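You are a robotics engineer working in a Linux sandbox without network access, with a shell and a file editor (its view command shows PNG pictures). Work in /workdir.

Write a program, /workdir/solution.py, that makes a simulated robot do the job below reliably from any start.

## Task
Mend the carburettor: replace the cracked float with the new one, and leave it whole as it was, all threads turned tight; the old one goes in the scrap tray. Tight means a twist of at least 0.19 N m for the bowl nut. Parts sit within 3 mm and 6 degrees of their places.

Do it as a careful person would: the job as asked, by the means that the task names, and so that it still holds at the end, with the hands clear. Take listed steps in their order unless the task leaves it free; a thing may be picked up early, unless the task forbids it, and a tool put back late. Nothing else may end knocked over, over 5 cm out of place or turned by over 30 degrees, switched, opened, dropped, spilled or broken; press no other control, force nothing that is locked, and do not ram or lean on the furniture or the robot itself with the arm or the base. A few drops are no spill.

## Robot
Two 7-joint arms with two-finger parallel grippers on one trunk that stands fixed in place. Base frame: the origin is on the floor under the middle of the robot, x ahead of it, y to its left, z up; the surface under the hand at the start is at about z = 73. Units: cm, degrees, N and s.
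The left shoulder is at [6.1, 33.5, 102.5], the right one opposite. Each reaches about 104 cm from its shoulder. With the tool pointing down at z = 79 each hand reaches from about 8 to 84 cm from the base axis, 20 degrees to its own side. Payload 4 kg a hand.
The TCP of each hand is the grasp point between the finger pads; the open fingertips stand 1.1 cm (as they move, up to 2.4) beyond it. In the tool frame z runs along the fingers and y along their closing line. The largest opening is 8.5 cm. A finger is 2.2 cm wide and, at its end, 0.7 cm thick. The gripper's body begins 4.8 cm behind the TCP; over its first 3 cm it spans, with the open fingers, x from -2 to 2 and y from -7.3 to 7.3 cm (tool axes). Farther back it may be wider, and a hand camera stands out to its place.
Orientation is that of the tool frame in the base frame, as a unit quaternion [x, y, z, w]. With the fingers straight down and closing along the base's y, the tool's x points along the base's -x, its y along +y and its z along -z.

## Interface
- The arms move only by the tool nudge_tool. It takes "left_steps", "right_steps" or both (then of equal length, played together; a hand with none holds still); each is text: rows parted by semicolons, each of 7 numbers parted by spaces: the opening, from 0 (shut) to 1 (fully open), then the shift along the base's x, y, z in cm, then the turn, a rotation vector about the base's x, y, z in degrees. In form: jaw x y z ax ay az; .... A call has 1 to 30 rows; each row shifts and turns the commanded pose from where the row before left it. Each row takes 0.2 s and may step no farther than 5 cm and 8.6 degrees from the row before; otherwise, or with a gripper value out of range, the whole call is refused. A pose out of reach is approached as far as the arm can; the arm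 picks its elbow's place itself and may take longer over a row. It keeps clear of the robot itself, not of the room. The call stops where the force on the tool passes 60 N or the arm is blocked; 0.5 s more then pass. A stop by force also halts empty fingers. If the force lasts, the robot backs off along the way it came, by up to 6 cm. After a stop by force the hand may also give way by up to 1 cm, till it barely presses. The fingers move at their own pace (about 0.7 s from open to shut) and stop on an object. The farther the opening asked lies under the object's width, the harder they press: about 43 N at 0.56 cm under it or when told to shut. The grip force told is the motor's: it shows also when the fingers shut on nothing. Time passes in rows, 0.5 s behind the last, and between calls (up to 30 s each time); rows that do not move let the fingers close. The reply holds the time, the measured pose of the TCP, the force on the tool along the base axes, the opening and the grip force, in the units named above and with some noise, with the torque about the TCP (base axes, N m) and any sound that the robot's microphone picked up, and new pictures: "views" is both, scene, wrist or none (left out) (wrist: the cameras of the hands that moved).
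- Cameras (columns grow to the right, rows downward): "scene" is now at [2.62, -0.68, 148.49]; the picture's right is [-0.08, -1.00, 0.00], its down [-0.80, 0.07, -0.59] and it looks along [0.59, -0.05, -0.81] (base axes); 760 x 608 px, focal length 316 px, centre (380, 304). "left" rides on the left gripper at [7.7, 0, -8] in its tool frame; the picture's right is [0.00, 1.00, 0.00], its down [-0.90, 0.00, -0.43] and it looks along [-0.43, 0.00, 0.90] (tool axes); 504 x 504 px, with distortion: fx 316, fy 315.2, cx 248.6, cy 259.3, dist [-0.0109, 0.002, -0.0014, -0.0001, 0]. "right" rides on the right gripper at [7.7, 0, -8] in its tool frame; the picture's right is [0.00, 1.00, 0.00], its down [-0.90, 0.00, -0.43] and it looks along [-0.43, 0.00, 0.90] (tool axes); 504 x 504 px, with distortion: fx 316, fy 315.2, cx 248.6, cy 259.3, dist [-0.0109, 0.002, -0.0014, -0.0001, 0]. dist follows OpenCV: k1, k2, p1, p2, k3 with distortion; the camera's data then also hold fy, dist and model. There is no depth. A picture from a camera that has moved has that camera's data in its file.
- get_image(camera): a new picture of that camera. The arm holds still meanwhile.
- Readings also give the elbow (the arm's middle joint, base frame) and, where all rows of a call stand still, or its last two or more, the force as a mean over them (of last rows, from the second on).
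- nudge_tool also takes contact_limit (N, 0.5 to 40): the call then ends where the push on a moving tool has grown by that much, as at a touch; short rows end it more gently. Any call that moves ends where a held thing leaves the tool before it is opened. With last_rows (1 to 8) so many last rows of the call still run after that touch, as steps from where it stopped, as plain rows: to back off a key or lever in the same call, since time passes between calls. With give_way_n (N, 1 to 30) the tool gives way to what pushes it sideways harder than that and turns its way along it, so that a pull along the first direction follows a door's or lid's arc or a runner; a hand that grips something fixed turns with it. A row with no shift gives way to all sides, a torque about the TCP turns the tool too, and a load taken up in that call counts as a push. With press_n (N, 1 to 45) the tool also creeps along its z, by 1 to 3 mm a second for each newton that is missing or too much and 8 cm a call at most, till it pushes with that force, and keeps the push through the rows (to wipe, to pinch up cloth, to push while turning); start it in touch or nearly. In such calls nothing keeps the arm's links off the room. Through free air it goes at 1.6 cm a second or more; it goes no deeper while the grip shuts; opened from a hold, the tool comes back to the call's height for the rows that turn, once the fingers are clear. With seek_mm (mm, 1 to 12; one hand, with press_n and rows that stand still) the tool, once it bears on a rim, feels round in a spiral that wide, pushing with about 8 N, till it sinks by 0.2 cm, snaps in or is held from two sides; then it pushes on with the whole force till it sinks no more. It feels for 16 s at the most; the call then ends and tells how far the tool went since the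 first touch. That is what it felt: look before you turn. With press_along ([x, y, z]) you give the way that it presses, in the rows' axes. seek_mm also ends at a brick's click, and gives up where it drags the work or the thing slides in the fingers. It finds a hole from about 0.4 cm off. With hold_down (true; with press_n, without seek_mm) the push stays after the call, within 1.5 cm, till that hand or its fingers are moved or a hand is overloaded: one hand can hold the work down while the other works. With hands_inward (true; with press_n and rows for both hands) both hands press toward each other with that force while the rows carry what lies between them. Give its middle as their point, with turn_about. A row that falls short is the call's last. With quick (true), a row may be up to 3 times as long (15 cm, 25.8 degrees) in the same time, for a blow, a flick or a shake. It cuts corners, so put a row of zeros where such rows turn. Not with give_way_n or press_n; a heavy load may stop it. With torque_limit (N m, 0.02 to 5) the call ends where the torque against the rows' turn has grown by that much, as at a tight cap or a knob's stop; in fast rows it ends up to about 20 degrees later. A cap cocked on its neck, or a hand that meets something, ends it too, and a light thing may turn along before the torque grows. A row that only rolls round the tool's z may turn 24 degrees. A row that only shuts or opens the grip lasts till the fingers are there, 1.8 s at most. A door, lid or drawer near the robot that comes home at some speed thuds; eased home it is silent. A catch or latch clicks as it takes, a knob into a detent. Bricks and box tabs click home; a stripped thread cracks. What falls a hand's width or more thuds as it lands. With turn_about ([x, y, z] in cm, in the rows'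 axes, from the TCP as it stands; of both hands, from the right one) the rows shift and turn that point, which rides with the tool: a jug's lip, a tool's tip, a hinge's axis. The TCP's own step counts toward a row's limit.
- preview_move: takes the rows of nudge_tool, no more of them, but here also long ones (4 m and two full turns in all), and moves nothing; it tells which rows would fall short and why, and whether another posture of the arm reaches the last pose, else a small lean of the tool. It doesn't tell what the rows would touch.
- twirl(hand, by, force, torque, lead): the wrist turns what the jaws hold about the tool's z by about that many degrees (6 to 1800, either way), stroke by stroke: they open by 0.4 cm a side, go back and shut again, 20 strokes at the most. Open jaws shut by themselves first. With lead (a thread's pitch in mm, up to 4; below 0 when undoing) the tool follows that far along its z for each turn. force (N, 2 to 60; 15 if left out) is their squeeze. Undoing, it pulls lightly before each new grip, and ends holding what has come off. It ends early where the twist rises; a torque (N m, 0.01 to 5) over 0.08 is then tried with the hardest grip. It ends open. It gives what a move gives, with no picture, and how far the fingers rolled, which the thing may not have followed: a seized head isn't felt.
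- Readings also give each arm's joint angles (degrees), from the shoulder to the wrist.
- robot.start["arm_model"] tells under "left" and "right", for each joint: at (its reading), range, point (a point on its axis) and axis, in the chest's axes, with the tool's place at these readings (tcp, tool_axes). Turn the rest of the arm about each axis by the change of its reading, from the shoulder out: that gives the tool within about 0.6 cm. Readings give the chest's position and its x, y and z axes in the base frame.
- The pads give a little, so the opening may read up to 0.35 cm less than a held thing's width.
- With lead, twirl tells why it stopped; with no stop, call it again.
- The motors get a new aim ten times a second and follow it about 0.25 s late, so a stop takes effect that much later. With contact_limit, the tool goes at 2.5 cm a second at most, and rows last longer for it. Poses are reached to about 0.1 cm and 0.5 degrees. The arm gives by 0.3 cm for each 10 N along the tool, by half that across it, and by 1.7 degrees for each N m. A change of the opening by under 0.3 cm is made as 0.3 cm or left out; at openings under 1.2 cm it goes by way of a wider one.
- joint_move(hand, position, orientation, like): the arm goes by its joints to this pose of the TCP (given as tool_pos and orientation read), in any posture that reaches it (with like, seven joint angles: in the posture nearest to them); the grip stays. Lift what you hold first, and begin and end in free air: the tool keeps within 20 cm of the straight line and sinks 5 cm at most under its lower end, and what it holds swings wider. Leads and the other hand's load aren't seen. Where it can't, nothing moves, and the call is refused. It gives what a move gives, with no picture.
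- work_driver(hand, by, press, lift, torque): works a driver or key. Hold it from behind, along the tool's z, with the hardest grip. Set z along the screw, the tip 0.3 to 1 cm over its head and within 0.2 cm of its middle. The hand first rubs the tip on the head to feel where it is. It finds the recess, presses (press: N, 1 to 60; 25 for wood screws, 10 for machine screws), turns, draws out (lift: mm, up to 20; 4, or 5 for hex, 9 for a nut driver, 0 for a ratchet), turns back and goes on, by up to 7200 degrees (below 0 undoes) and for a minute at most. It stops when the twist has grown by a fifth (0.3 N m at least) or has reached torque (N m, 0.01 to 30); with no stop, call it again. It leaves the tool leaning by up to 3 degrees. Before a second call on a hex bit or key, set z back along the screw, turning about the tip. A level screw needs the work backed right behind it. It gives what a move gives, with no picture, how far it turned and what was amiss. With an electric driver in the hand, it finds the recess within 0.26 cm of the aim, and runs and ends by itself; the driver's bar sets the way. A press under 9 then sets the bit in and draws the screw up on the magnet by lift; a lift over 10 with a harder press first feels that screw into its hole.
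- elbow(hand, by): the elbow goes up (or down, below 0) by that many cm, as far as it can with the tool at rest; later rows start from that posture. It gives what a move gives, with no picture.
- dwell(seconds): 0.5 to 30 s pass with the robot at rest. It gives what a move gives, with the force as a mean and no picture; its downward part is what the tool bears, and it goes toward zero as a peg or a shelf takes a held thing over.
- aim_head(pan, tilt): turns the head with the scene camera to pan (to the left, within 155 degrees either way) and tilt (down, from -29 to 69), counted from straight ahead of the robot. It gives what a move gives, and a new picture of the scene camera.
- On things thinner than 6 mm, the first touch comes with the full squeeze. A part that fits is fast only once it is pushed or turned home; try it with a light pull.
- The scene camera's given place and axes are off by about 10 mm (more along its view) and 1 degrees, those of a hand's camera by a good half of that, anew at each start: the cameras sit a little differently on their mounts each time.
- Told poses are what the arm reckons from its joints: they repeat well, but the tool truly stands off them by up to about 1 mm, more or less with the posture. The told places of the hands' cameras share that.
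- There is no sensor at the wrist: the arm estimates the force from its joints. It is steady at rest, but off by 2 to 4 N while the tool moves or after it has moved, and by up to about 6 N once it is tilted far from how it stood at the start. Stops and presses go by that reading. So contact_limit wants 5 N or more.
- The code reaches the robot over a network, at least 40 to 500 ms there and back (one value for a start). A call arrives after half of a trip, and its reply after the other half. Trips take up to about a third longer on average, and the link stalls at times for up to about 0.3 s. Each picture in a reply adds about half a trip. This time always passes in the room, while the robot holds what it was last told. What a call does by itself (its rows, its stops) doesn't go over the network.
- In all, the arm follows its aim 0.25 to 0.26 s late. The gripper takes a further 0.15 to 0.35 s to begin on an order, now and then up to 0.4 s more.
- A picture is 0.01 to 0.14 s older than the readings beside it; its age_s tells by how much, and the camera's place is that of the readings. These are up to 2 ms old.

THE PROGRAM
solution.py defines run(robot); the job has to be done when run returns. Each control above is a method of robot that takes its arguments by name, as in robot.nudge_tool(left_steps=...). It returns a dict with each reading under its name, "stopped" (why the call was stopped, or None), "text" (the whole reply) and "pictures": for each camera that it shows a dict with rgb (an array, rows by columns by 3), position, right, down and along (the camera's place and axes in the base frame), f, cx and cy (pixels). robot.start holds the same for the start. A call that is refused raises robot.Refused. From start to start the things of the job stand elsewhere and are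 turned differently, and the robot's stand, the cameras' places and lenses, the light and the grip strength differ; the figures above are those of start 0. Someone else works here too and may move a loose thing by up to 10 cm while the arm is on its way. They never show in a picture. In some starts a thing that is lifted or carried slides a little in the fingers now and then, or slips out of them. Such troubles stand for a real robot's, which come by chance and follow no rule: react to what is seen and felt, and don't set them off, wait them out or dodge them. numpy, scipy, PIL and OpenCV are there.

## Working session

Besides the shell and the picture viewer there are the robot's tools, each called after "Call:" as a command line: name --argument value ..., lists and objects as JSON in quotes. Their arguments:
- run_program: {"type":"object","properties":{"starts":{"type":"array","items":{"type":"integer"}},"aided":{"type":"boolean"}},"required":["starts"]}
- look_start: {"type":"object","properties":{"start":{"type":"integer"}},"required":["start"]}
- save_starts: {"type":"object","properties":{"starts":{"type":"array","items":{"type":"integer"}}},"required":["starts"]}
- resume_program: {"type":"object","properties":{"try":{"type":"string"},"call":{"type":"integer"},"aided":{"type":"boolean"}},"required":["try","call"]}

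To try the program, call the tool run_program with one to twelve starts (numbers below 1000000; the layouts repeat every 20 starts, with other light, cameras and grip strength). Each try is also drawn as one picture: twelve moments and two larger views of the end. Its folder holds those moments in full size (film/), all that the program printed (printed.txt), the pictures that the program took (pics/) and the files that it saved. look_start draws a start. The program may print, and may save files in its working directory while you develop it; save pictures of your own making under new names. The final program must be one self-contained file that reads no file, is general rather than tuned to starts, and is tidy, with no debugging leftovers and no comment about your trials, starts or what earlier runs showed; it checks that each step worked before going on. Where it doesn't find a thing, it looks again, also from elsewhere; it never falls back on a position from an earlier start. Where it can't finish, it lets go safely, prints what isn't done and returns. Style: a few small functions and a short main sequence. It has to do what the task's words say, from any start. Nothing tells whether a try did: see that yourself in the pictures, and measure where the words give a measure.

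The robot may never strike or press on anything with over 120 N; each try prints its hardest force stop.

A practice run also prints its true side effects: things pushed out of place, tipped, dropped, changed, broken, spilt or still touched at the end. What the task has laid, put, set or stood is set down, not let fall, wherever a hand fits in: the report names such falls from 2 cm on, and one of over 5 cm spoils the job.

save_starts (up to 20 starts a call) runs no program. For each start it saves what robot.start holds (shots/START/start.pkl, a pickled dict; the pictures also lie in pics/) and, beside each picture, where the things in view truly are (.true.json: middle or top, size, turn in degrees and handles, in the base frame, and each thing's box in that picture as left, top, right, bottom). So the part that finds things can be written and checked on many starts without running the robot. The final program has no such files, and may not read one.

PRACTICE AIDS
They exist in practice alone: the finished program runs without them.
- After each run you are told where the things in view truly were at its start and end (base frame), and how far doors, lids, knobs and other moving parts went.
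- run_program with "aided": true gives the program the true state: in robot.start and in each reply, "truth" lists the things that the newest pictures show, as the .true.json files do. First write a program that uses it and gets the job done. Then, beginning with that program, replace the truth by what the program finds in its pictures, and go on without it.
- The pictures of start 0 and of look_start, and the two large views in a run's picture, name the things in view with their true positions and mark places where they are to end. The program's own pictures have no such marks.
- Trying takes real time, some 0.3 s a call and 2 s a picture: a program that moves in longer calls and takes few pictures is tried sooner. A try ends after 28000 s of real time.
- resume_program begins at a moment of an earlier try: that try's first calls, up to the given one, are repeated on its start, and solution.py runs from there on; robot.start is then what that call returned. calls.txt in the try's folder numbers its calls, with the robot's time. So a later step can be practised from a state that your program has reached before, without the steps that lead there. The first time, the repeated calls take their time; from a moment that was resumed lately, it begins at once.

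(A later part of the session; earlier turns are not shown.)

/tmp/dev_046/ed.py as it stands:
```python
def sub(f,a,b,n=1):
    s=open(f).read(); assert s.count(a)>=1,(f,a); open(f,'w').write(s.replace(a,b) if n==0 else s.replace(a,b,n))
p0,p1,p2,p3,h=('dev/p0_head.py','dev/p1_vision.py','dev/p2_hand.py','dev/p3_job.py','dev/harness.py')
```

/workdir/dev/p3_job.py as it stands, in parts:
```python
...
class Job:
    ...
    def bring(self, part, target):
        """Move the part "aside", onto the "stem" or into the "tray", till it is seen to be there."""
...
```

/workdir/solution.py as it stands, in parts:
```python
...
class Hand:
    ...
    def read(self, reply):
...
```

View /workdir/runs/068_start7016/film.png

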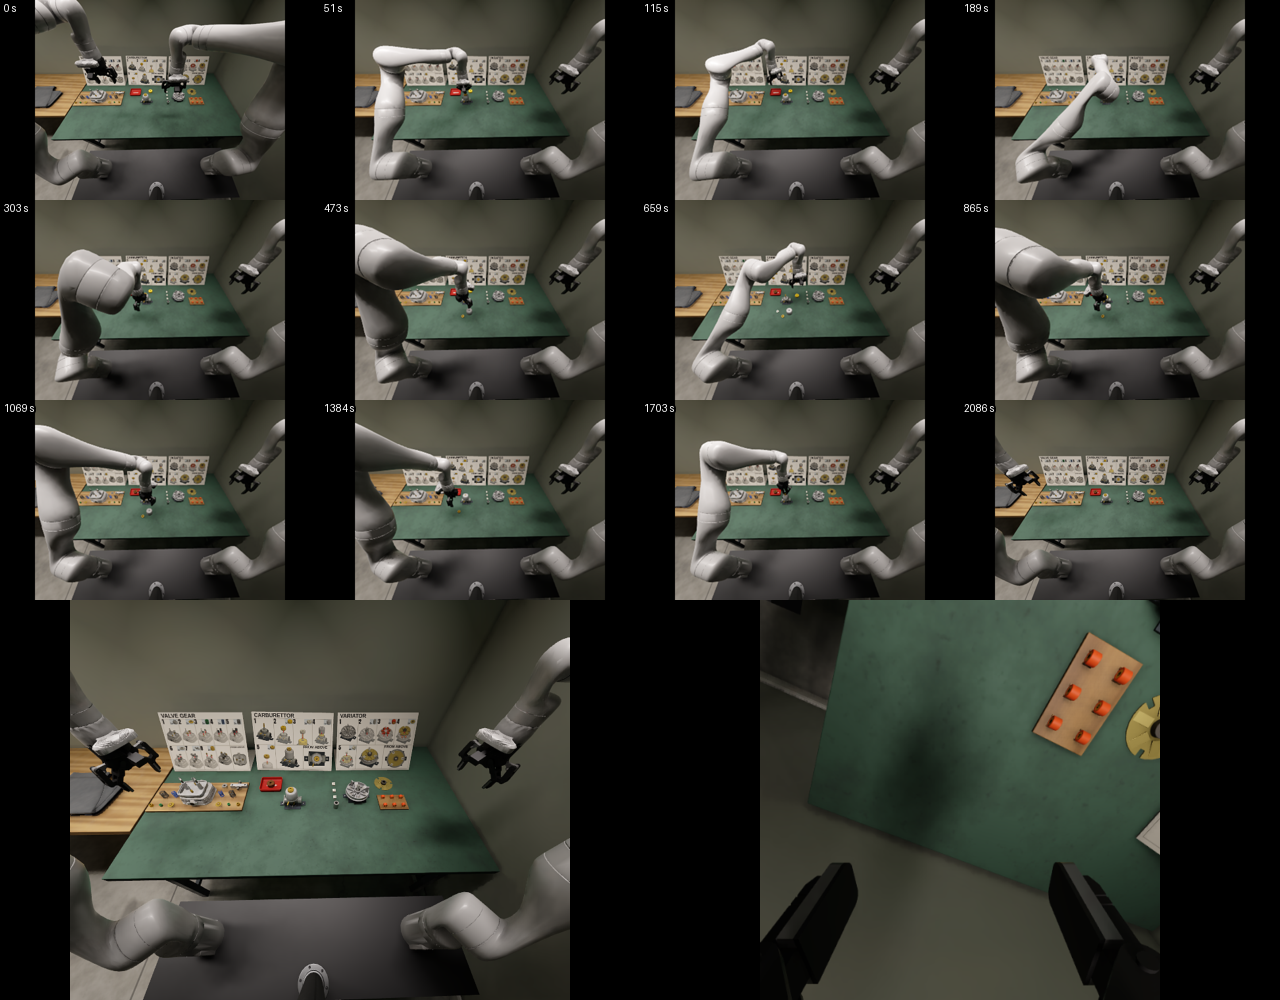

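```bash
cd /workdir && ls dev && cat dev/build.sh && cat dev/p3_job.py
```

```text
base.py
build.sh
drop.py
e1.py
ed.py
ev.py
evn.py
final_v1.py
final_v2.py
harness.py
mech.py
mont.py
motion.py
old
p0_head.py
p1_vision.py
p2_hand.py
p3_job.py
show.py
sum.py
t1.py
t2.py
t3.py
t4.py
v.py
vision.py
x.py
x_retwist.py
#!/bin/bash
cd /workdir; cat dev/p0_head.py dev/p1_vision.py dev/p2_hand.py dev/p3_job.py "$@" > solution.py; python3 -m py_compile solution.py; rm -rf __pycache__; wc -l solution.py

# ---------------------------------------------------------------- planning grips

def hand_points(opening):
    """Points on the fingers, the gripper's body and its camera, in the tool frame."""
    half = opening / 2
    finger = [(1.1, half + 0.5, 2), (1.1, half + 0.9, 0.3), (1.2, half + 1.8, -2)]
    quarter = finger + [(2, 6.5, -4.8), (2, 1.5, -4.8), (4, 3, -9)]
    body = [(i * x, j * y, z) for x, y, z in quarter for i in (-1, 1) for j in (-1, 1)]
    return np.vstack([body, CAMERA + ring(2.4, 1.5, 4), CAMERA + ring(2.4, -1.5, 4)])


def crowding(views, base, tcps, turns, opening):
    """For each pose of the hand, how much of it is in the bench, the carburettor or room not seen to be empty."""
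    points = tcps[:, None] + hand_points(opening) @ turns.inv().as_matrix()
    height = points[..., 2] - base[2]
    on_stem = (apart(tcps, base) < 3) & (tcps[:, 2] > base[2] + 7)
    top = np.where(on_stem, BODY_TOP, STEM_TOP + 0.5)[:, None]
    in_body = np.minimum(BODY_RADIUS + 0.2 - apart(points, base), top - height)
    inside = np.maximum(in_body, 0) + np.maximum(-height, 0)
    unseen = (1 - tinted(views, BENCH_TINT, points).max(0)) * (height < 12) * ~on_stem[:, None]
    return (10 * inside + unseen).sum(1)


def attitudes(hand, point, leans):
    """All yaws with these leans, and a small cost for the less handy ones."""
    twists, leans = (a.ravel() for a in np.meshgrid(np.arange(40, 281, 10), leans))
    return hand.yaw_for(point, twists), leans, np.abs(twists - 180) / 200


def grip_offset(part, axis, leans):
    """Where in the tool frame the part's middle should be, for the fingers to stay clear of what it rests on."""
    sin, cos = np.sin(np.radians(leans)), np.cos(np.radians(leans))
    overlap = np.minimum((standing(part, axis) - 0.12 - (1.1 - np.abs(sin)) * np.abs(sin)) / cos, 0.7)
    return np.c_[sin, 0 * sin, np.interp(2 * radius(part), (2.8, 4, 5.4), (2.37, 2.25, 2.02)) - overlap]


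def plan_grip(hand, base, views, part, place, daring):
    """The best grip across the part's round side; daring lets other grips have a turn."""
    yaws, leans, cost = attitudes(hand, place.centre, LEANS)
    turns, offsets = attitude(yaws, leans), grip_offset(part, place.axis, leans)
    tcps, axes = place.centre - turns.apply(offsets), turns.inv().apply(place.axis)
    uprights = np.degrees(np.arctan2(-axes[:, 0], -axes[:, 2]))
    cost += np.abs(leans) / 8 + np.abs(uprights - uprights.clip(LEANS[0], LEANS[-1])) / 4 + 80 * axes[:, 1] ** 2
    for back in (0, HOVER):
        cost += crowding(views, base, tcps - back * turns.apply(UP), turns, 2 * radius(part) + 1.6)
    cost += 20 * hand.overreach(np.c_[tcps[:, :2], np.full(len(tcps), base[2] + CLEAR)], turns)
    best = np.argmin(cost + daring * RANDOM.random(len(cost)))
    return Grip(yaws[best], leans[best], offsets[best], uprights[best])


def plan_release(hand, base, views, part, grip, centre, play):
    """The hand's pose with the part at the centre, as near upright as may be, give or take play."""
    leans = np.clip(grip.upright + np.arange(-play, play + 1, 5), LEANS[0], LEANS[-1])
    yaws, leans, cost = attitudes(hand, centre, leans)
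    turns = attitude(yaws, leans)
    tcps = centre - turns.apply(grip.offset)
    cost += np.abs(leans - grip.upright) + crowding(views, base, tcps + UP * 0.5, turns, 2 * radius(part) + 1)
    cost += 20 * hand.overreach(np.c_[tcps[:, :2], np.full(len(tcps), base[2] + CLEAR)], turns)
    best = np.argmin(cost)
    return tcps[best], yaws[best], leans[best]


# ---------------------------------------------------------------- the job

def search(name, spots, look, judge):
    """Look at the spots in turn till judge is sure; give its best place and the views of it."""
    best = (Place(None, None, 0), None)
    for spot in spots:
        for _ in range(2):
            views = look(spot)
            place = judge(views, spot)
            if place.score > best[0].score:
                best = place, views
            if place.score < FAINT or apart(place.centre, spot) < 5:
                break
            spot = np.array([*place.centre[:2], spot[2]])
        if best[0].score > SURE:
            break
    if best[0].score < LIKELY:
        raise Trouble(f"the {name} was not found")
    return best


def round_about(middle, first):
    """The first spot, then a grid of spots round the middle, the nearest ones first."""
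    grid = [middle + (x, y, 0) for x in (-17, 0, 15) for y in (-16, 0, 16)]
    grid = sorted((spot for spot in grid if apart(spot, first) > 3), key=lambda spot: apart(spot, first))
    return [np.array([*first[:2], middle[2]])] + grid


def find_carburettor(hand):
    """Roughly where its stem meets the bench. The views face one way, so that they share the camera's error."""
    def look(spot):
        return [view for y in (-6, 6) for view in hand.look(spot + (0, y, 0), spot[2] + 30, (180,))]

    ahead = np.array([58.0, 0.0, BENCH])
    return search("carburettor", round_about(ahead, ahead), look, spot_nut)[0].centre - NUT_TIGHT * UP


def calibrate(views, mount, nut, spread):
    """Correct the camera's mount and the nut's x and y till all views agree; tell whether they do."""
    free = (1, 1, spread > 1, 0)
    guesses = scattered(nut, (spread, spread, 0), 900), np.tile(UP, (900, 1))
    places = [match(scorer([view], NUT), NUT, *guesses, spread / 5, free) for view in views]
    pixels = [view.project(place.centre) for view, place in zip(views, places)]

    def errors(x):
        mount[:], nut[:2] = x[:6], x[6:]
        misses = [(view.project(nut) - p) * place.score for view, p, place in zip(views, pixels, places)]
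        return np.r_[np.ravel(misses), x[:3] / 0.02, x[3:6] / 0.8]

    misses = errors(least_squares(errors, np.r_[mount, nut[:2]], loss="soft_l1").x)
    return np.median(np.abs(misses)) < 1.5 and np.median([place.score for place in places]) > SURE


class Job:
    """One hand's work on the carburettor whose stem meets the bench at base."""

    def __init__(self, hand, base):
        self.hand, self.base = hand, base
        self.seen = {}          # where each thing was last
        self.facing = dict.fromkeys(PARTS, UP)
        self.whole = []         # views of the carburettor before it is opened
        self.bare = np.zeros(CELLS.shape[:2], np.uint8)   # the cells in which the bench has been seen
        self.nut_top = None     # height of the tight nut's top
        self.daring = 0         # grows with each failed attempt, so that the next one differs

    def over(self, height):
        return self.base + height * UP

    def to_stem(self, height, opening, twist=180):
        """Fingers down on the stem's axis with the TCP at that height over the bench."""
        hand = self.hand
        hand.jaws(opening)
        if apart(hand.tcp, self.base) > 1:
            hand.travel(self.base, hand.yaw_for(self.base, twist), 0, self.base[2] + CLEAR)
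        if not any(hand.move(self.over(height), hand.yaw_for(self.base, twist), 0, step=1.5) for _ in range(3)):
            raise Trouble("the hand cannot get at the stem")

    def feel_nut(self):
        """The height of the nut's top."""
        self.to_stem(CLEAR, 0)
        self.hand.lower(self.base[2] + STEM_TOP - 0.5, step=0.1)
        if not self.hand.stopped:
            raise Trouble("the nut was not felt")
        top = self.hand.tcp[2] - FINGER
        self.hand.move(self.hand.tcp + 2 * UP)
        return top

    def note_bare(self, views):
        for view in views:
            bench = (view.mask(BENCH_TINT) > 0) & (np.abs(view.image[..., 2]) < 0.2)
            self.bare |= sample(np.uint8(bench), view.project(self.base + CELLS))

    def look(self, spot):
        views = self.hand.look(spot, self.base[2] + CLEAR)
        self.note_bare(views)
        return views

    def occupied(self, part, points):
        """Whether something else than the part is at the points: the carburettor's body, another part,
        or a thing that has always hidden the bench."""
        off_stem = apart(points, self.base)
        in_body = (off_stem < BODY_RADIUS) & (points[:, 2] < self.base[2] + BODY_TOP)
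        others = [apart(points, self.seen[other]) < radius(other) + 0.3 for other in PARTS if other is not part]
        bare = sample(cv2.erode(self.bare, np.ones((3, 3))), (points - self.base - CELLS[0, 0])[:, 1::-1] * 4)
        hidden = (bare == 0) & (apart(points, self.seen["tray"]) > 7) & (part is not NEW)
        return in_body | (off_stem > 8) & (np.any(others, 0) | hidden)

    def measure(self):
        """Find the stem's axis, the bench's height and the camera's error from views of the nut and a touch."""
        hand, nut = self.hand, self.over(NUT_TIGHT)
        high = hand.look(self.base - (6, 0, 0), self.base[2] + 26)
        self.whole = hand.look(self.base, self.base[2] + CLEAR, (30, 120, 210, 300))
        views = high + self.whole
        calibrate(views, hand.mount, nut, 2.5)
        self.base[:2] = nut[:2]
        self.nut_top = self.feel_nut()
        nut[2] = self.nut_top - standing(NUT)
        if not (calibrate(views, hand.mount, nut, 1.5) and calibrate(views, hand.mount, nut, 0.3)):
            raise Trouble("the nut's place could not be measured")
        self.base = nut - NUT_TIGHT * UP
        self.note_bare(views)
        self.seen = dict.fromkeys((*PARTS, "tray"), self.base)

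    def find(self, part):
        """The part's place, made exact where it is level on the bench or on its seat, and the views of it.
        Where its two faces look alike, it is taken to face as it was left."""
        place, views = search(part.name, round_about(self.base, self.seen[part]), self.look,
                              lambda views, spot: spot_part(views, spot, part, self.base, self.whole, self.occupied))
        centre, axis, score = place
        self.seen[part] = centre
        telling = part is BOWL or (part is NUT and abs(axis[2]) < 0.7)
        if not telling and axis @ self.facing[part] < 0:
            axis = -axis
        on_stem = apart(centre, self.base) < 0.5
        level = self.base[2] + (part.seat if on_stem else standing(part))
        if abs(axis[2]) > 0.94 and abs(level - centre[2]) < 0.35:
            axis, centre = np.sign(axis[2]) * UP, np.array([*centre[:2], level])
            if part is NEW and not on_stem:
                axis = -UP if shows_underside(views, centre) else UP
        return Place(centre, UP if axis[2] > 0.99 else axis, score), views

    def find_tray(self):
        place, views = search("scrap tray", round_about(self.base, self.seen["tray"]), self.look, spot_tray)
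        self.seen["tray"] = place.centre
        return place.centre, views

    def find_room(self):
        """A clear spot of the bench in front of the carburettor."""
        for middle in ((-16, 0, 0), (-16, 12, 0), (-16, -12, 0)):
            views = self.look(self.base + middle)
            spots = scattered(self.base + middle, (8, 12, 0), 1500)
            patch = np.vstack([ring(r) for r in (0.7, 2, 3.2, 4.4, 5.6)])
            clear = tinted(views, BENCH_TINT, spots[:, None] + patch).max(0).min(1) > 0.5
            spots = spots[clear & (apart(spots, self.base) > 13)]
            if len(spots):
                return spots[np.argmin(apart(spots, self.base - (8, 0, 0)))], views
        raise Trouble("there is no clear spot on the bench")

    def take(self, part, place, grip):
        """Look once more from close by, then grip the part."""
        hand, turn, centre = self.hand, attitude(grip.yaw, grip.lean), place.centre
        hover = centre - turn.apply(grip.offset + HOVER * UP)
        hand.jaws(2 * radius(part) + 1.6)
        hand.travel(hover, grip.yaw, grip.lean, self.base[2] + CLEAR)
        if not hand.move(hover, grip.yaw, grip.lean, step=2):
            raise Retry("the hand did not get over it")
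        guesses = scattered(centre, (0.8, 0.8, 0), 300), np.tile(place.axis, (300, 1))
        close = match(scorer([hand.view()], part), part, *guesses, 0.2, (1, 1, 0, 0))
        if close.score > SURE and (abs(place.axis[2]) == 1 or apart(close.centre, centre) > 0.8):
            centre = close.centre
        elif close.score < FAINT and not self.daring:
            raise Retry("it is no longer there")
        point = centre - turn.apply(grip.offset)
        hand.move(point - (HOVER - 1) * turn.apply(UP), grip.yaw, grip.lean)
        hand.move(point, grip.yaw, grip.lean, step=0.3, contact_limit=8)
        if np.linalg.norm(hand.tcp - point) > 0.5:
            raise Retry("something is in the fingers' way")
        hand.jaws(0)
        if abs(hand.width - 2 * radius(part)) > 0.45:
            raise Retry("the fingers did not close on it")
        hand.held_width = hand.width
        hand.move(hand.tcp - 1.5 * turn.apply(UP) * (apart(centre, self.base) > 2) + 0.5 * UP, step=0.7)

    def put(self, part, grip, goal, views):
        """Carry the held part over the goal for its middle and lower it; tell whether it got down."""
        hand, on_stem = self.hand, apart(goal, self.base) < 1
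        point, yaw, lean = plan_release(hand, self.base, views, part, grip, goal, 0 if on_stem else 25)
        hanging = np.linalg.norm(grip.offset) + np.hypot(radius(part), standing(part))
        if abs(grip.upright) < 1 and abs(grip.lean) < 1:
            hanging = max(grip.offset[2] + standing(part), FINGER)
        height = self.base[2] + STEM_TOP + 0.7 + hanging
        if not hand.travel(point, yaw, lean, height) and not hand.travel(point, yaw, lean, height):
            return False
        if not on_stem:
            hand.move(point + 5 * UP)
        hand.lower(point[2] - 0.6, step=0.15 if on_stem else 0.25)
        if on_stem and hand.tcp[2] > point[2] + (0.12 if part is NUT else 0.3):
            hand.play(np.zeros((2, 6)), press_n=8, seek_mm=4, press_along=[0, 0, -1])
        return hand.tcp[2] < point[2] + (0.55 if on_stem else 1.4)

    def let_go(self):
        """Open a little and rise clear."""
        hand = self.hand
        hand.jaws(max(hand.width, 2) + 1)
        hand.move([*hand.tcp[:2], max(hand.tcp[2], self.base[2] + CLEAR - 1)])

    def shift(self, part, place, views, target):
        """One attempt to move the part to the target; from an awkward place it only goes to a clear spot,
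        turned toward upright."""
        hand = self.hand
        grip = plan_grip(hand, self.base, views, part, place, self.daring)
        handy = place.axis[2] == 1 and abs(grip.lean) <= 25 and not 0.5 < apart(place.centre, self.base) < 8
        if handy and target == "stem":
            goal = self.over(part.seat)
        else:
            floor, views = self.find_tray() if handy and target == "tray" else self.find_room()
            goal = floor + standing(part) * UP
        try:
            self.take(part, place, grip)
            down = self.put(part, grip, goal, views)
            if not down and not self.put(part, grip, place.centre, views):
                hand.lower(self.base[2])
        except Retry as reason:
            print(f"{part.name}: {reason}")
            down = False
        self.seen[part] = hand.tcp + hand.turn.apply(grip.offset)
        self.facing[part] = (hand.turn * attitude(grip.yaw, grip.lean).inv()).apply(place.axis)
        self.daring = 0 if down else self.daring + 2
        self.let_go()

    def is_at(self, part, place, target):
        """Whether the part sits upright on its seat, or lies aside or in the tray."""
        off_stem, lowest = apart(place.centre, self.base), place.centre[2] - standing(part, place.axis)
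        if target == "stem":
            return place.axis[2] == 1 and off_stem < 0.4 and place.centre[2] < self.base[2] + part.seat + 0.45
        lying = off_stem > 6 and lowest < self.base[2] + 1.1
        return lying and (off_stem > 10 if target == "aside" else apart(place.centre, self.find_tray()[0]) < 4)

    def bring(self, part, target):
        """Move the part "aside", onto the "stem" or into the "tray", till it is seen to be there."""
        for _ in range(14):
            place, views = self.find(part)
            if self.is_at(part, place, target):
                return
            self.shift(part, place, views, target)
        raise Trouble(f"the {part.name} could not be brought to its place")

    def holds(self, part, height, pull):
        """Whether the part on the stem, gripped with the TCP at that height, withstands a light pull."""
        hand, opening = self.hand, 2 * radius(part) + 1.3
        self.to_stem(height, opening)
        hand.jaws(0)
        fast = hand.width > radius(part) and hand.is_fast(pull)
        hand.jaws(opening)
        return fast

    def undo_nut(self):
        """Turn the nut till it follows a light pull twice running. A stubborn one gets a deeper, stronger grip."""
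        hand, loose = self.hand, 0
        for stroke in range(48):
            deeper = 0.3 if stroke >= 12 and stroke % 3 == 0 else 0
            self.to_stem(NUT_TIGHT + 1.9 - deeper, 4, 165 - 125 * hand.sign)
            hand.jaws(0)
            hand.roll(250)
            loose = 0 if hand.is_fast(0.35) else loose + 1
            hand.jaws(4)
            if loose == 2:
                return
            hand.roll(-250)
        raise Trouble("the nut does not come undone")

    def press_baffle(self):
        """Push the baffle home with the fingertips on both sides of the stem; tell whether it holds."""
        hand, top = self.hand, BAFFLE.seat + standing(BAFFLE) + FINGER
        for extra in (0, 0.3):
            self.to_stem(top + 2.5, 1.4)
            hand.lower(self.base[2] + top - 0.5)
            hand.play(np.zeros((10, 6)), press_n=45)
            hand.play([[0, 0, -extra / 3, 0, 0, 0]] * 3)
            hand.play([[0, 0, 1, 0, 0, 0]] * 5)
            self.to_stem(top + 2.5, 1.4)
            if self.holds(BAFFLE, BAFFLE.seat + 2, 0.2):
                return True
        return False

    def tighten_nut(self):
        """Run the nut down till the torque is reached twice running, then turn on till the hardest grip slides.
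        Tell whether it is tight and as low as it was; if not, leave it loose."""
        hand, reached = self.hand, 0
        for _ in range(8):
            self.to_stem(NUT_TIGHT + 2.2, 4, 165)
            hand.read(hand.robot.twirl(hand=hand.side, by=1080, force=30, lead=1, torque=TORQUE))
            reached = reached + 1 if "torque asked for" in hand.stopped else 0
            if reached == 2:
                self.to_stem(NUT_TIGHT + 1.9, 4, 165)
                hand.jaws(0)
                hand.play([[0, 0, 0, 0, 0, -2]] * 25)
                self.let_go()
                if self.feel_nut() < self.nut_top + 0.15:
                    return True
                break
            if not reached and not self.holds(NUT, NUT_TIGHT + 1.9, 0.35):
                return False
        self.undo_nut()
        return False

    def fit(self, part, fasten):
        """Put the part on the stem and fasten it; if it takes no hold, turn it over and try again."""
        for _ in range(4):
            self.bring(part, "stem")
            if fasten():
                return
            print(f"{part.name}: it takes no hold this way up")
            self.facing[part] = -UP
        raise Trouble(f"the {part.name} could not be fastened")


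STEPS = {
    "measure the carburettor": Job.measure,
    "find the new float": lambda job: job.find(NEW),
    "find the scrap tray": Job.find_tray,
    "undo the nut": Job.undo_nut,
    "take off the nut": lambda job: job.bring(NUT, "aside"),
    "take off the bowl": lambda job: job.bring(BOWL, "aside"),
    "take off the baffle": lambda job: job.bring(BAFFLE, "aside"),
    "put the cracked float in the tray": lambda job: job.bring(OLD, "tray"),
    "put on the new float": lambda job: job.bring(NEW, "stem"),
    "press on the baffle": lambda job: job.fit(BAFFLE, job.press_baffle),
    "put on the bowl": lambda job: job.bring(BOWL, "stem"),
    "tighten the nut": lambda job: job.fit(NUT, job.tighten_nut),
    "see that the cracked float is still in the tray": lambda job: job.bring(OLD, "tray"),
}


def begin(left, right):
    """Give the job to the hand on the carburettor's side and park the other."""
    right.get_ready()
    left.get_ready()
    base = find_carburettor(left)
    if base[1] >= -2:
        return Job(left, base)
    left.park()
    return Job(right, find_carburettor(right))


def run(robot):
    hands = Hand(robot, "left"), Hand(robot, "right")
    to_do = list(STEPS)
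    try:
        job = begin(*hands)
        for name, step in STEPS.items():
            step(job)
            to_do.remove(name)
        print("The carburettor is mended.")
    except (Trouble, robot.Refused) as reason:
        print(f"Stopped, as {reason}. Not done: {', '.join(to_do)}.")
    for hand in hands:
        hand.withdraw()
```

```bash
cd /workdir && cat dev/p0_head.py dev/p1_vision.py
```

```text
"""Replace the carburettor's cracked float. Lengths are in cm, angles in degrees.

On the upright stem sit, from below, the float, a push-fit baffle, the bowl and its knurled nut. All are round, and are
found by fitting their outlines to several views of the hand's camera. Each part is moved till it is seen in its place.
"""
from collections import namedtuple

import cv2
import numpy as np
from scipy.optimize import least_squares
from scipy.spatial.transform import Rotation

# outline: (radius, height) about the middle; seat: height of the middle over the bench when set on the stem;
# tint: lowest and highest (log red/green, log blue/green), counted from the bench's colour.
Part = namedtuple("Part", "name outline hole seat tint")
RING = ((1.85, -1.05), (2.0, -0.85), (2.0, 0.85), (1.85, 1.05))
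NUT = Part("bowl nut", ((0.9, -0.7), (1.37, -0.42), (1.37, 0.7)), 0.44, 11.2, ((0.1, -4), (0.95, -0.03)))
BOWL = Part("float bowl", ((2.7, -2.2), (2.7, 1.7), (2.38, 2.2)), 0.47, 7.7, ((0.1, -0.1), (0.45, 0.3)))
BAFFLE = Part("jet baffle", ((1.14, -0.5), (1.14, 0.5)), 0.48, 8.9, ((0.12, -0.4), (0.5, 0.2)))
OLD = Part("cracked float", RING, 0.58, 7.15, ((0.36, -0.7), (1.1, 0.15)))
NEW = Part("new float", RING, 0.58, 7.15, ((0.1, -4), (0.95, -0.2)))
PARTS = NUT, BOWL, BAFFLE, OLD, NEW
BENCH_TINT = ((-0.13, -0.13), (0.11, 0.11))
TRAY_TINT = ((1.15, -0.7), (4, 0.9))

BENCH = 73.0        # roughly, till it has been felt
STEM_TOP = 11.15    # over the bench
BODY_TOP = 5.6
BODY_RADIUS = 3.2
CLEAR = 17          # height of the TCP at which the empty hand passes over everything
HOVER = 4.5         # from where the hand takes a last look to where it grips
NUT_TIGHT = 10.6    # height of the nut's middle when it is run down
TORQUE = 0.28       # N m
FAINT, LIKELY, SURE = 0.25, 0.42, 0.55   # scores of a match
TRAY_FLOOR = 0.4
TRAY_RIM = 2.4
TRAY_AREA = 95
WIDEST = 8.5        # opening of the jaws
FINGER = 2.4        # from the TCP to the tips of shut fingers
WRIST = 31          # from the wrist to the TCP
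REACH = 70.5        # from the shoulder to the wrist
CAMERA = np.array([7.7, 0.0, -8.0])
PARKED = np.array([45.0, 52.0, 106.0])     # the left TCP; the right one opposite
POSTURE = [-50, 25, -50, 85, 20, 85, 140]  # elbow up and out, so that the joints have room for the whole bench
UP = np.array([0.0, 0.0, 1.0])
CELLS = np.dstack([*np.mgrid[-45:45:0.25, -45:45:0.25], np.zeros((360, 360))])   # of the bench, round the stem
LEANS = np.arange(-55, 36, 5)
RANDOM = np.random.default_rng(0)

Place = namedtuple("Place", "centre axis score")
# offset: the part's middle in the tool frame; upright: the lean of the hand at which the part stands upright.
Grip = namedtuple("Grip", "yaw lean offset upright")


class Trouble(Exception):
    """The job cannot go on."""


class Retry(Exception):
    """This attempt at moving a part came to nothing."""


def unit(v):
    return v / (np.linalg.norm(v, axis=-1, keepdims=True) + 1e-9)


def apart(a, b):
    """Horizontal distance."""
    return np.linalg.norm((np.asarray(a)[..., :2] - np.asarray(b)[..., :2]), axis=-1)


def ring(radius, z=0.0, n=24):
    angle = np.arange(n) * 2 * np.pi / n
    return np.c_[radius * np.cos(angle), radius * np.sin(angle), np.full(n, z)]


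def radius(part):
    return max(r for r, _ in part.outline)


def standing(part, axis=UP):
    """Height of the part's middle over its lowest point."""
    up = np.clip(np.asarray(axis)[..., 2], -1, 1)
    return np.max([r * np.sqrt(1 - up ** 2) - h * up for r, h in part.outline], axis=0)


# ---------------------------------------------------------------- seeing

def log_colour(rgb):
    log = np.log(cv2.GaussianBlur(rgb.astype(np.float32), (0, 0), 0.7) + 6)
    red, green, blue = cv2.split(log)
    return cv2.merge([red - green, blue - green, 0.35 * log.mean(2)])


def sample(image, pixels):
    flat = pixels.reshape(len(pixels), -1, 2).astype(np.float32)
    return cv2.remap(image, flat, None, cv2.INTER_LINEAR).reshape(pixels.shape[:-1] + image.shape[2:])


class View:
    """A hand camera's picture. All views of one camera share mount, its error as a turn and a shift."""

    def __init__(self, picture, mount, bench_colour):
        self.mount = mount
        self.eye = np.array(picture["position"])
        self.axes = np.array([picture[key] for key in ("right", "down", "along")])
        self.focal = np.array([picture["f"], picture.get("fy", picture["f"])])
        self.middle = np.array([picture["cx"], picture["cy"]])
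        self.dist = np.array(picture.get("dist", np.zeros(5)), float)
        self.image = log_colour(picture["rgb"]) - bench_colour
        self.glare = picture["rgb"][..., :2].min(2) > 225

    def mask(self, tint):
        """Where the picture has that colour; glare may be brass."""
        within = ((self.image[..., :2] > tint[0]) & (self.image[..., :2] < tint[1])).all(2)
        return np.float32(np.maximum(within, 0.8 * self.glare * (tint is NUT.tint)))

    def project(self, points):
        turn = Rotation.from_rotvec(self.mount[:3]).as_matrix() @ self.axes
        x, y, z = np.moveaxis((points - self.eye) @ turn.T + self.mount[3:], -1, 0)
        x, y = x / np.maximum(z, 0.5), y / np.maximum(z, 0.5)
        k1, k2, p1, p2, k3 = self.dist
        r = np.minimum(x * x + y * y, 3)
        gain = 1 + r * (k1 + r * (k2 + r * k3))
        bent = [x * gain + 2 * p1 * x * y + p2 * (r + 2 * x * x), y * gain + p1 * (r + 2 * y * y) + 2 * p2 * x * y]
        return np.stack(bent, -1) * self.focal + self.middle


def placed(points, centres, axes):
    """Points given in a part's own axes, for each of its poses."""
    side = unit(np.cross(axes, [0.62, 0.35, 0.7]))
    return centres[:, None] + points @ np.stack([side, np.cross(axes, side), axes], 1)


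def silhouettes(view, part, centres, axes, n=40):
    """For each pose, n evenly spaced pixels round the part's silhouette."""
    shell = view.project(placed(np.vstack([ring(r, h, 30) for r, h in part.outline]), centres, axes))
    farthest = (shell @ ring(1, n=30)[np.arange(31) % 30, :2].T).argmax(1)
    corners = np.take_along_axis(shell, farthest[..., None], 1)
    way = np.cumsum(np.linalg.norm(np.diff(corners, axis=1, prepend=corners[:, :1]), axis=2) + 1e-4, 1)
    row = 2 * np.arange(len(centres))[:, None]
    way, steps = (row + way / way[:, -1:]).ravel(), row + (np.arange(n) + 0.5) / n
    return np.stack([np.interp(steps, way, corners[..., k].ravel()) for k in (0, 1)], -1)


def rim(view, mask, loop, gap, inward):
    """How well closed loops of pixels follow an edge of the picture that has the part's colour on one side."""
    along = unit(np.roll(loop, -1, 1) - np.roll(loop, 1, 1))
    outward = along @ [[0, -1], [1, 0]]
    outward *= np.sign((outward * (loop - loop.mean(1, keepdims=True))).sum((1, 2)))[:, None, None]

    def change(step):
        return np.linalg.norm(sample(view.image, loop + step) - sample(view.image, loop - step), axis=2)

    edge = np.maximum(change(gap * outward) - 0.5 * change(gap * along), 0) ** 1.5
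    return (sample(mask, loop - inward * (gap + 1) * outward) * edge / (edge + 0.02)).mean(1)


def agreement(view, mask, part, centres, axes, slack):
    """From 0 to 1, how well the view shows the part in each pose, give or take slack."""
    sight = view.eye - centres
    gap = np.maximum(1.2, slack * view.focal[0] / np.linalg.norm(sight, axis=1))[:, None, None]
    outline = silhouettes(view, part, centres, axes)
    middle = outline.mean(1, keepdims=True)
    filled = sample(mask, middle + 0.7 * (outline - middle)).mean(1)
    facing = (unit(sight) * axes).sum(1)
    end = axes if part is BOWL else axes * np.sign(facing)[:, None]
    hole = placed(ring(part.hole, part.outline[-1][1], 12), centres, end)
    share = 0.25 * np.clip(3 * np.abs(facing) - 0.6, 0, 1)
    edges = (1 - share) * rim(view, mask, outline, gap, 1) + share * rim(view, mask, view.project(hole), gap, -1)
    return edges * (0.5 + 0.5 * filled)


def scorer(views, part):
    masks = [view.mask(part.tint) for view in views]
    return lambda *poses: np.mean([agreement(view, mask, part, *poses) for view, mask in zip(views, masks)], 0)


def match(score, part, centres, axes, slack, free=(1, 1, 1, 1)):
    """The pose that scores best, climbing from many guesses; free tells which of x, y, z and tilt may change."""
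    scores = score(centres, axes, slack)
    for slack, keep in zip(np.geomspace(slack, 0.03, 10), (96, 48, 32, 16, 12, 8, 6, 4, 2, 2)):
        best = np.argsort(-scores)[:keep]
        noise = slack * RANDOM.normal(size=(len(best), 1200 // keep, 6)) * RANDOM.random((1, 1200 // keep, 1))
        noise[:, 0] = 0
        centres = (centres[best, None] + 1.5 * noise[..., :3] * free[:3]).reshape(-1, 3)
        axes = unit(axes[best, None] + 2 * noise[..., 3:] * free[3] / radius(part)).reshape(-1, 3)
        scores = score(centres, axes, slack)
        best = scores.reshape(len(best), -1).argmax(1) + np.arange(len(best)) * noise.shape[1]
        centres, axes, scores = centres[best], axes[best], scores[best]
    best = scores.argmax()
    return Place(centres[best], axes[best], scores[best])


def tinted(views, tint, points):
    """For each view and point, how much of the colour the view shows there."""
    return np.array([sample(view.mask(tint), view.project(points)) for view in views])


def scattered(centre, spread, n):
    return centre + RANDOM.uniform(-1, 1, (n, 3)) * spread


def likeliest(views, part, centres, axes, barred=0, n=3000):
    """Those of the poses, not barred, where the views show most of the part's colour."""
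    body = np.vstack([ring(0.75 * radius(part), h, 4) for _, h in (part.outline[0], part.outline[-1])])
    share = tinted(views, part.tint, placed(body, centres, axes)).mean((0, 2))
    best = np.argsort(barred - share - 0.2 * RANDOM.random(len(share)))[:n]
    return centres[best], axes[best]


def spot_nut(views, spot):
    """The nut on top of the bowl, near the spot."""
    nut, bowl = scorer(views, NUT), scorer(views, BOWL)

    def score(centres, axes, slack):
        return 1.2 * np.sqrt(nut(centres, axes, slack) * bowl(centres - (NUT_TIGHT - BOWL.seat) * UP, axes, slack))

    centres = scattered(spot + NUT_TIGHT * UP, (16, 16, 2), 30000)
    return match(score, NUT, *likeliest(views, NUT, centres, np.tile(UP, (len(centres), 1))), 0.5, (1, 1, 1, 0))


def spot_part(views, spot, part, base, whole, occupied, n=30000):
    """The part near the spot, any way up, on the bench or caught on the carburettor, where that is not occupied.
    What looked like it in the views of the whole carburettor, with the part still on the stem, is something else."""
    now, before = scorer(views, part), scorer(whole, part)

    def score(centres, axes, slack):
        decoy = 0 if part is NEW else np.maximum(before(centres, axes, slack) - 0.2, 0)
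        return now(centres, axes, slack) - decoy * (apart(centres, base) > 1.5) - occupied(part, centres)

    tilted = unit(RANDOM.normal(size=(n, 3)))
    kinds = np.stack([np.tile(UP, (n, 1)), np.tile(-UP, (n, 1)), unit(tilted * [1, 1, 0]), tilted])
    axes = kinds[RANDOM.choice(4, n, p=(0.4, 0.1, 0.25, 0.25)), np.arange(n)]
    centres = scattered(spot, 13, n)
    centres[:, 2] = base[2] + standing(part, axes) + RANDOM.uniform(0, 0.6, n)
    if apart(spot, base) < 8:
        centres[:n // 5] = scattered(base + 7.5 * UP, (4, 4, 6), n // 5)
        centres[:n // 50] = scattered(base + (part.seat + 1) * UP, (0.3, 0.3, 1.5), n // 50)
    return match(score, part, *likeliest(views, part, centres, axes, occupied(part, centres)), 0.4)


def shows_underside(views, centre):
    """Whether the level float has the chamfer round its hole, a deeper yellow than its flat face, on top."""
    rings = centre + np.array([ring(r, RING[-1][1]) for r in (0.72, 1.05)])
    chamfer, face = np.mean([sample(view.image, view.project(rings))[..., 1] for view in views], (0, 2))
    return chamfer < face - 0.13


def spot_tray(views, spot):
    """The middle of the tray's floor; the score is 1 where all views show the whole tray."""
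    cells = spot + np.dstack([*np.mgrid[-25:25:0.25, -25:25:0.25], np.full((200, 200), TRAY_RIM)])
    seen = 0
    for view in views:
        hull = np.zeros(view.image.shape[:2], np.uint8)
        blobs = cv2.findContours(np.uint8(view.mask(TRAY_TINT)), cv2.RETR_EXTERNAL, cv2.CHAIN_APPROX_SIMPLE)[0]
        if blobs:
            cv2.fillConvexPoly(hull, cv2.convexHull(max(blobs, key=cv2.contourArea)), 1)
        seen = seen + sample(hull, view.project(cells))
    inside = cells[seen == seen.max()]
    score = min(len(inside) / 16 / TRAY_AREA, 1) * seen.max() / len(views)
    return Place(inside.mean(0) - (TRAY_RIM - TRAY_FLOOR) * UP, UP, score ** 2)
```

```bash
cd /workdir && cat dev/p2_hand.py; diff <(cat dev/p0_head.py dev/p1_vision.py dev/p2_hand.py dev/p3_job.py) dev/final_v2.py
```

```text
# ---------------------------------------------------------------- moving

def attitude(yaw, lean):
    """Fingers down, leaning toward the yaw; the camera is on the side away from it."""
    return Rotation.from_euler("ZY", np.stack([yaw, 180 - np.asarray(lean)], -1), degrees=True)


class Hand:
    """One arm. A pose is x, y, z of the TCP, yaw and lean."""

    def __init__(self, robot, side):
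        self.robot, self.side = robot, side
        self.sign = 1 if side == "left" else -1
        self.shoulder = np.array([6.1, 33.5 * self.sign, 102.5])
        self.parked = PARKED * (1, self.sign, 1)
        self.opening, self.held_width = WIDEST, 0
        self.mount, self.bench_colour = np.zeros(6), None
        self.read(robot.start)

    def read(self, reply):
        self.stopped = reply["stopped"] or ""
        self.tcp = np.array(reply[self.side + "_tool_pos"])
        self.turn = Rotation.from_quat(reply[self.side + "_orientation"])
        self.width = reply[self.side + "_gripper_width"]
        x, y, z = self.turn.as_matrix().T
        yaw, self.lean = np.degrees([np.arctan2(-y[0], y[1]), np.arctan2(-x[2], -z[2])])
        self.twist = 172 - reply[self.side + "_joint angles"][-1]
        self.yaw = yaw + 360 * round((self.yaw_for(self.tcp, self.twist) - yaw) / 360)
        if self.held_width and (self.width < self.held_width - 0.6 or "left the tool" in self.stopped):
            self.held_width = 0
            raise Retry("it slipped out of the fingers")

    def play(self, rows, **options):
        """Rows of shift and turn, at the present opening."""
        text = "; ".join(" ".join(f"{v:.4f}" for v in (self.opening / WIDEST, *row)) for row in rows)
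        self.read(self.robot.nudge_tool(**{self.side + "_steps": text}, **options))

    def yaw_for(self, point, twist):
        """The wrist's range is a twist of about 20 to 300 from the arm's own direction."""
        return np.degrees(np.arctan2(point[1] - self.shoulder[1], point[0] - self.shoulder[0])) + self.sign * twist

    def move(self, point, yaw=None, lean=None, step=3.0, **options):
        """Go straight there; tell whether the hand arrived."""
        start = np.array([*self.tcp, self.yaw, self.lean])
        goal = np.array([*point, self.yaw if yaw is None else yaw, self.lean if lean is None else lean])
        n = int(max(np.linalg.norm((goal - start)[:3]) / step, np.hypot(*(goal - start)[3:]) / 7.5)) + 1
        path = np.linspace(start, goal, n + 1)
        turns = Rotation.concatenate([self.turn, attitude(path[1:, 3], path[1:, 4])])
        rows = np.c_[np.diff(path[:, :3], axis=0), (turns[1:] * turns[:-1].inv()).as_rotvec(degrees=True)]
        for first in range(0, n, 30):
            self.play(rows[first:first + 30], **options)
            if self.stopped:
                return False
        return np.linalg.norm(self.tcp - point) < 0.3 and (turns[-1] * self.turn.inv()).magnitude() < 0.04

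    def travel(self, point, yaw, lean, height):
        """Up to the height and across to over the point; pointing down, if leaning would overreach on the way."""
        if self.tcp[2] < height - 0.5:
            self.move([*self.tcp[:2], height])
        goal = np.array([*point[:2], height])
        way = np.linspace([*self.tcp, self.yaw, self.lean], [*goal, yaw, lean], 20)
        strain = self.overreach(way[:, :3], attitude(way[:, 3], way[:, 4]))
        if strain.max() > max(strain[0], strain[-1]) + 0.3:
            self.move(self.within_reach(self.tcp), lean=0)
            self.move(self.within_reach(goal), yaw)
        return self.move(goal, yaw, lean)

    def lower(self, z, step=0.15):
        """Down to z or to a touch."""
        self.move([*self.tcp[:2], z], step=step, contact_limit=6)

    def jaws(self, opening):
        if opening != self.opening:
            self.opening, self.held_width = min(opening, WIDEST), 0
            self.play(np.zeros((2, 6)))

    def roll(self, angle):
        n = int(abs(angle) / 18) + 1
        self.play([[0, 0, 0, 0, 0, angle / n]] * n)

    def is_fast(self, pull):
        """Whether the gripped thing stays put when the hand tries to rise that far."""
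        before = self.tcp[2]
        self.play([[0, 0, pull, 0, 0, 0], [0] * 6, [0] * 6])
        risen = self.tcp[2] - before
        self.play([[0, 0, -pull, 0, 0, 0]])
        return risen < pull / 4

    def overreach(self, points, turns):
        """How far the wrist would be too far out, too near the body or too nearly straight."""
        fingers = turns.apply(UP)
        arm = points - WRIST * fingers - self.shoulder
        length, outward = np.linalg.norm(arm, axis=1), (unit(arm * [1, 1, 0]) * fingers).sum(1)
        return np.maximum([length - REACH, 32 - length, 16 - arm[:, 0], 3 * (outward - 0.55)], 0).sum(0)

    def within_reach(self, point):
        """The nearest point at that height which the hand reaches pointing down."""
        most = np.sqrt(REACH ** 2 - (point[2] + WRIST - self.shoulder[2]) ** 2)
        return point - max(apart(point, self.shoulder) - most, 0) * unit((point - self.shoulder) * [1, 1, 0])

    def view(self):
        picture = self.robot.get_image(camera=self.side)["pictures"][self.side]
        if self.bench_colour is None:
            self.bench_colour = np.median(log_colour(picture["rgb"])[50:320, 100:400], (0, 1))
        return View(picture, self.mount, self.bench_colour)

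    def look(self, spot, height, twists=(50, 170, 290)):
        """Views of the spot from several sides, with the TCP at that height."""
        self.jaws(WIDEST)
        views = []
        for twist in sorted(twists, reverse=self.twist > 180):
            yaw = self.yaw_for(spot, twist)
            point = self.within_reach(np.array([*spot[:2], height]) + attitude(yaw, 0).apply([2, 0, 0]))
            self.travel(point, yaw, 0, height)
            views.append(self.view())
        return views

    def get_ready(self):
        """Park in the working posture, whichever the arm is in."""
        turn = attitude(self.yaw_for(self.parked, 40), 0).as_quat()
        try:
            self.read(self.robot.joint_move(hand=self.side, position=self.parked.tolist(), orientation=turn.tolist(),
                                            like=POSTURE))
        except self.robot.Refused:
            self.park()

    def park(self):
        self.move(self.parked, self.yaw_for(self.parked, 40), 0)

    def withdraw(self):
        """Set down whatever is held, and get clear."""
        if self.held_width:
            self.held_width = 0
            self.lower(BENCH)
        self.jaws(WIDEST)
        self.move([*self.tcp[:2], max(self.tcp[2], BENCH + CLEAR + 2)])
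        self.park()

22d21
< PARTS = NUT, BOWL, BAFFLE, OLD, NEW
34c33
< FAINT, LIKELY, SURE = 0.25, 0.42, 0.55   # scores of a match
---
> FAINT, LIKELY, SURE = 0.25, 0.35, 0.55   # scores of a match
46d44
< CELLS = np.dstack([*np.mgrid[-45:45:0.25, -45:45:0.25], np.zeros((360, 360))])   # of the bench, round the stem
204,205c202,203
< def likeliest(views, part, centres, axes, barred=0, n=3000):
<     """Those of the poses, not barred, where the views show most of the part's colour."""
---
> def likeliest(views, part, centres, axes, n=3000):
>     """Those of the poses where the views show most of the part's colour."""
208c206
<     best = np.argsort(barred - share - 0.2 * RANDOM.random(len(share)))[:n]
---
>     best = np.argsort(-share - 0.2 * RANDOM.random(len(share)))[:n]
223,224c221,222
< def spot_part(views, spot, part, base, whole, occupied, n=30000):
<     """The part near the spot, any way up, on the bench or caught on the carburettor, where that is not occupied.
---
> def spot_part(views, spot, part, base, whole, n=30000):
>     """The part near the spot, lying any way up on the bench or caught on the carburettor.
230c228,229
<         return now(centres, axes, slack) - decoy * (apart(centres, base) > 1.5) - occupied(part, centres)
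---
>         in_body = (apart(centres, base) < BODY_RADIUS) & (centres[:, 2] < base[2] + BODY_TOP)
>         return now(centres, axes, slack) - decoy * (apart(centres, base) > 1.5) - in_body
240c239
<     return match(score, part, *likeliest(views, part, centres, axes, occupied(part, centres)), 0.4)
---
>     return match(score, part, *likeliest(views, part, centres, axes), 0.4)
525c524
<         self.facing = dict.fromkeys(PARTS, UP)
---
>         self.facing = dict.fromkeys((NUT, BOWL, BAFFLE, OLD, NEW), UP)
527d525
<         self.bare = np.zeros(CELLS.shape[:2], np.uint8)   # the cells in which the bench has been seen
553,557d550
<     def note_bare(self, views):
<         for view in views:
<             bench = (view.mask(BENCH_TINT) > 0) & (np.abs(view.image[..., 2]) < 0.2)
<             self.bare |= sample(np.uint8(bench), view.project(self.base + CELLS))
< 
559,571c552
<         views = self.hand.look(spot, self.base[2] + CLEAR)
<         self.note_bare(views)
<         return views
< 
<     def occupied(self, part, points):
<         """Whether something else than the part is at the points: the carburettor's body, another part,
<         or a thing that has always hidden the bench."""
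<         off_stem = apart(points, self.base)
<         in_body = (off_stem < BODY_RADIUS) & (points[:, 2] < self.base[2] + BODY_TOP)
<         others = [apart(points, self.seen[other]) < radius(other) + 0.3 for other in PARTS if other is not part]
<         bare = sample(cv2.erode(self.bare, np.ones((3, 3))), (points - self.base - CELLS[0, 0])[:, 1::-1] * 4)
<         hidden = (bare == 0) & (apart(points, self.seen["tray"]) > 7) & (part is not NEW)
<         return in_body | (off_stem > 8) & (np.any(others, 0) | hidden)
---
>         return self.hand.look(spot, self.base[2] + CLEAR)
586,587c567
<         self.note_bare(views)
<         self.seen = dict.fromkeys((*PARTS, "tray"), self.base)
---
>         self.seen = {thing: self.base for thing in (NUT, BOWL, BAFFLE, OLD, NEW, "tray")}
593c573
<                               lambda views, spot: spot_part(views, spot, part, self.base, self.whole, self.occupied))
---
>                               lambda views, spot: spot_part(views, spot, part, self.base, self.whole))
662c642
<         if on_stem and hand.tcp[2] > point[2] + (0.12 if part is NUT else 0.3):
---
>         if on_stem and hand.tcp[2] > point[2] + 0.3:
```

```bash
cd /workdir && python3 - <<'E'
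exec(open('dev/ed.py').read())
sub('dev/p3_job.py','''        for _ in range(4):
            self.bring(part, "stem")''','''        for _ in range(8):
            self.bring(part, "stem")''')
E
dev/build.sh && awk 'length>120' solution.py | wc -l && cp solution.py dev/final_v3.py && python3 -m pyflakes solution.py 2>&1 | head; grep -n "open(\|truth\|import" solution.py
```

```text
823 solution.py
0
python3.13: No module named pyflakes
6:from collections import namedtuple
8:import cv2
9:import numpy as np
10:from scipy.optimize import least_squares
11:from scipy.spatial.transform import Rotation
```

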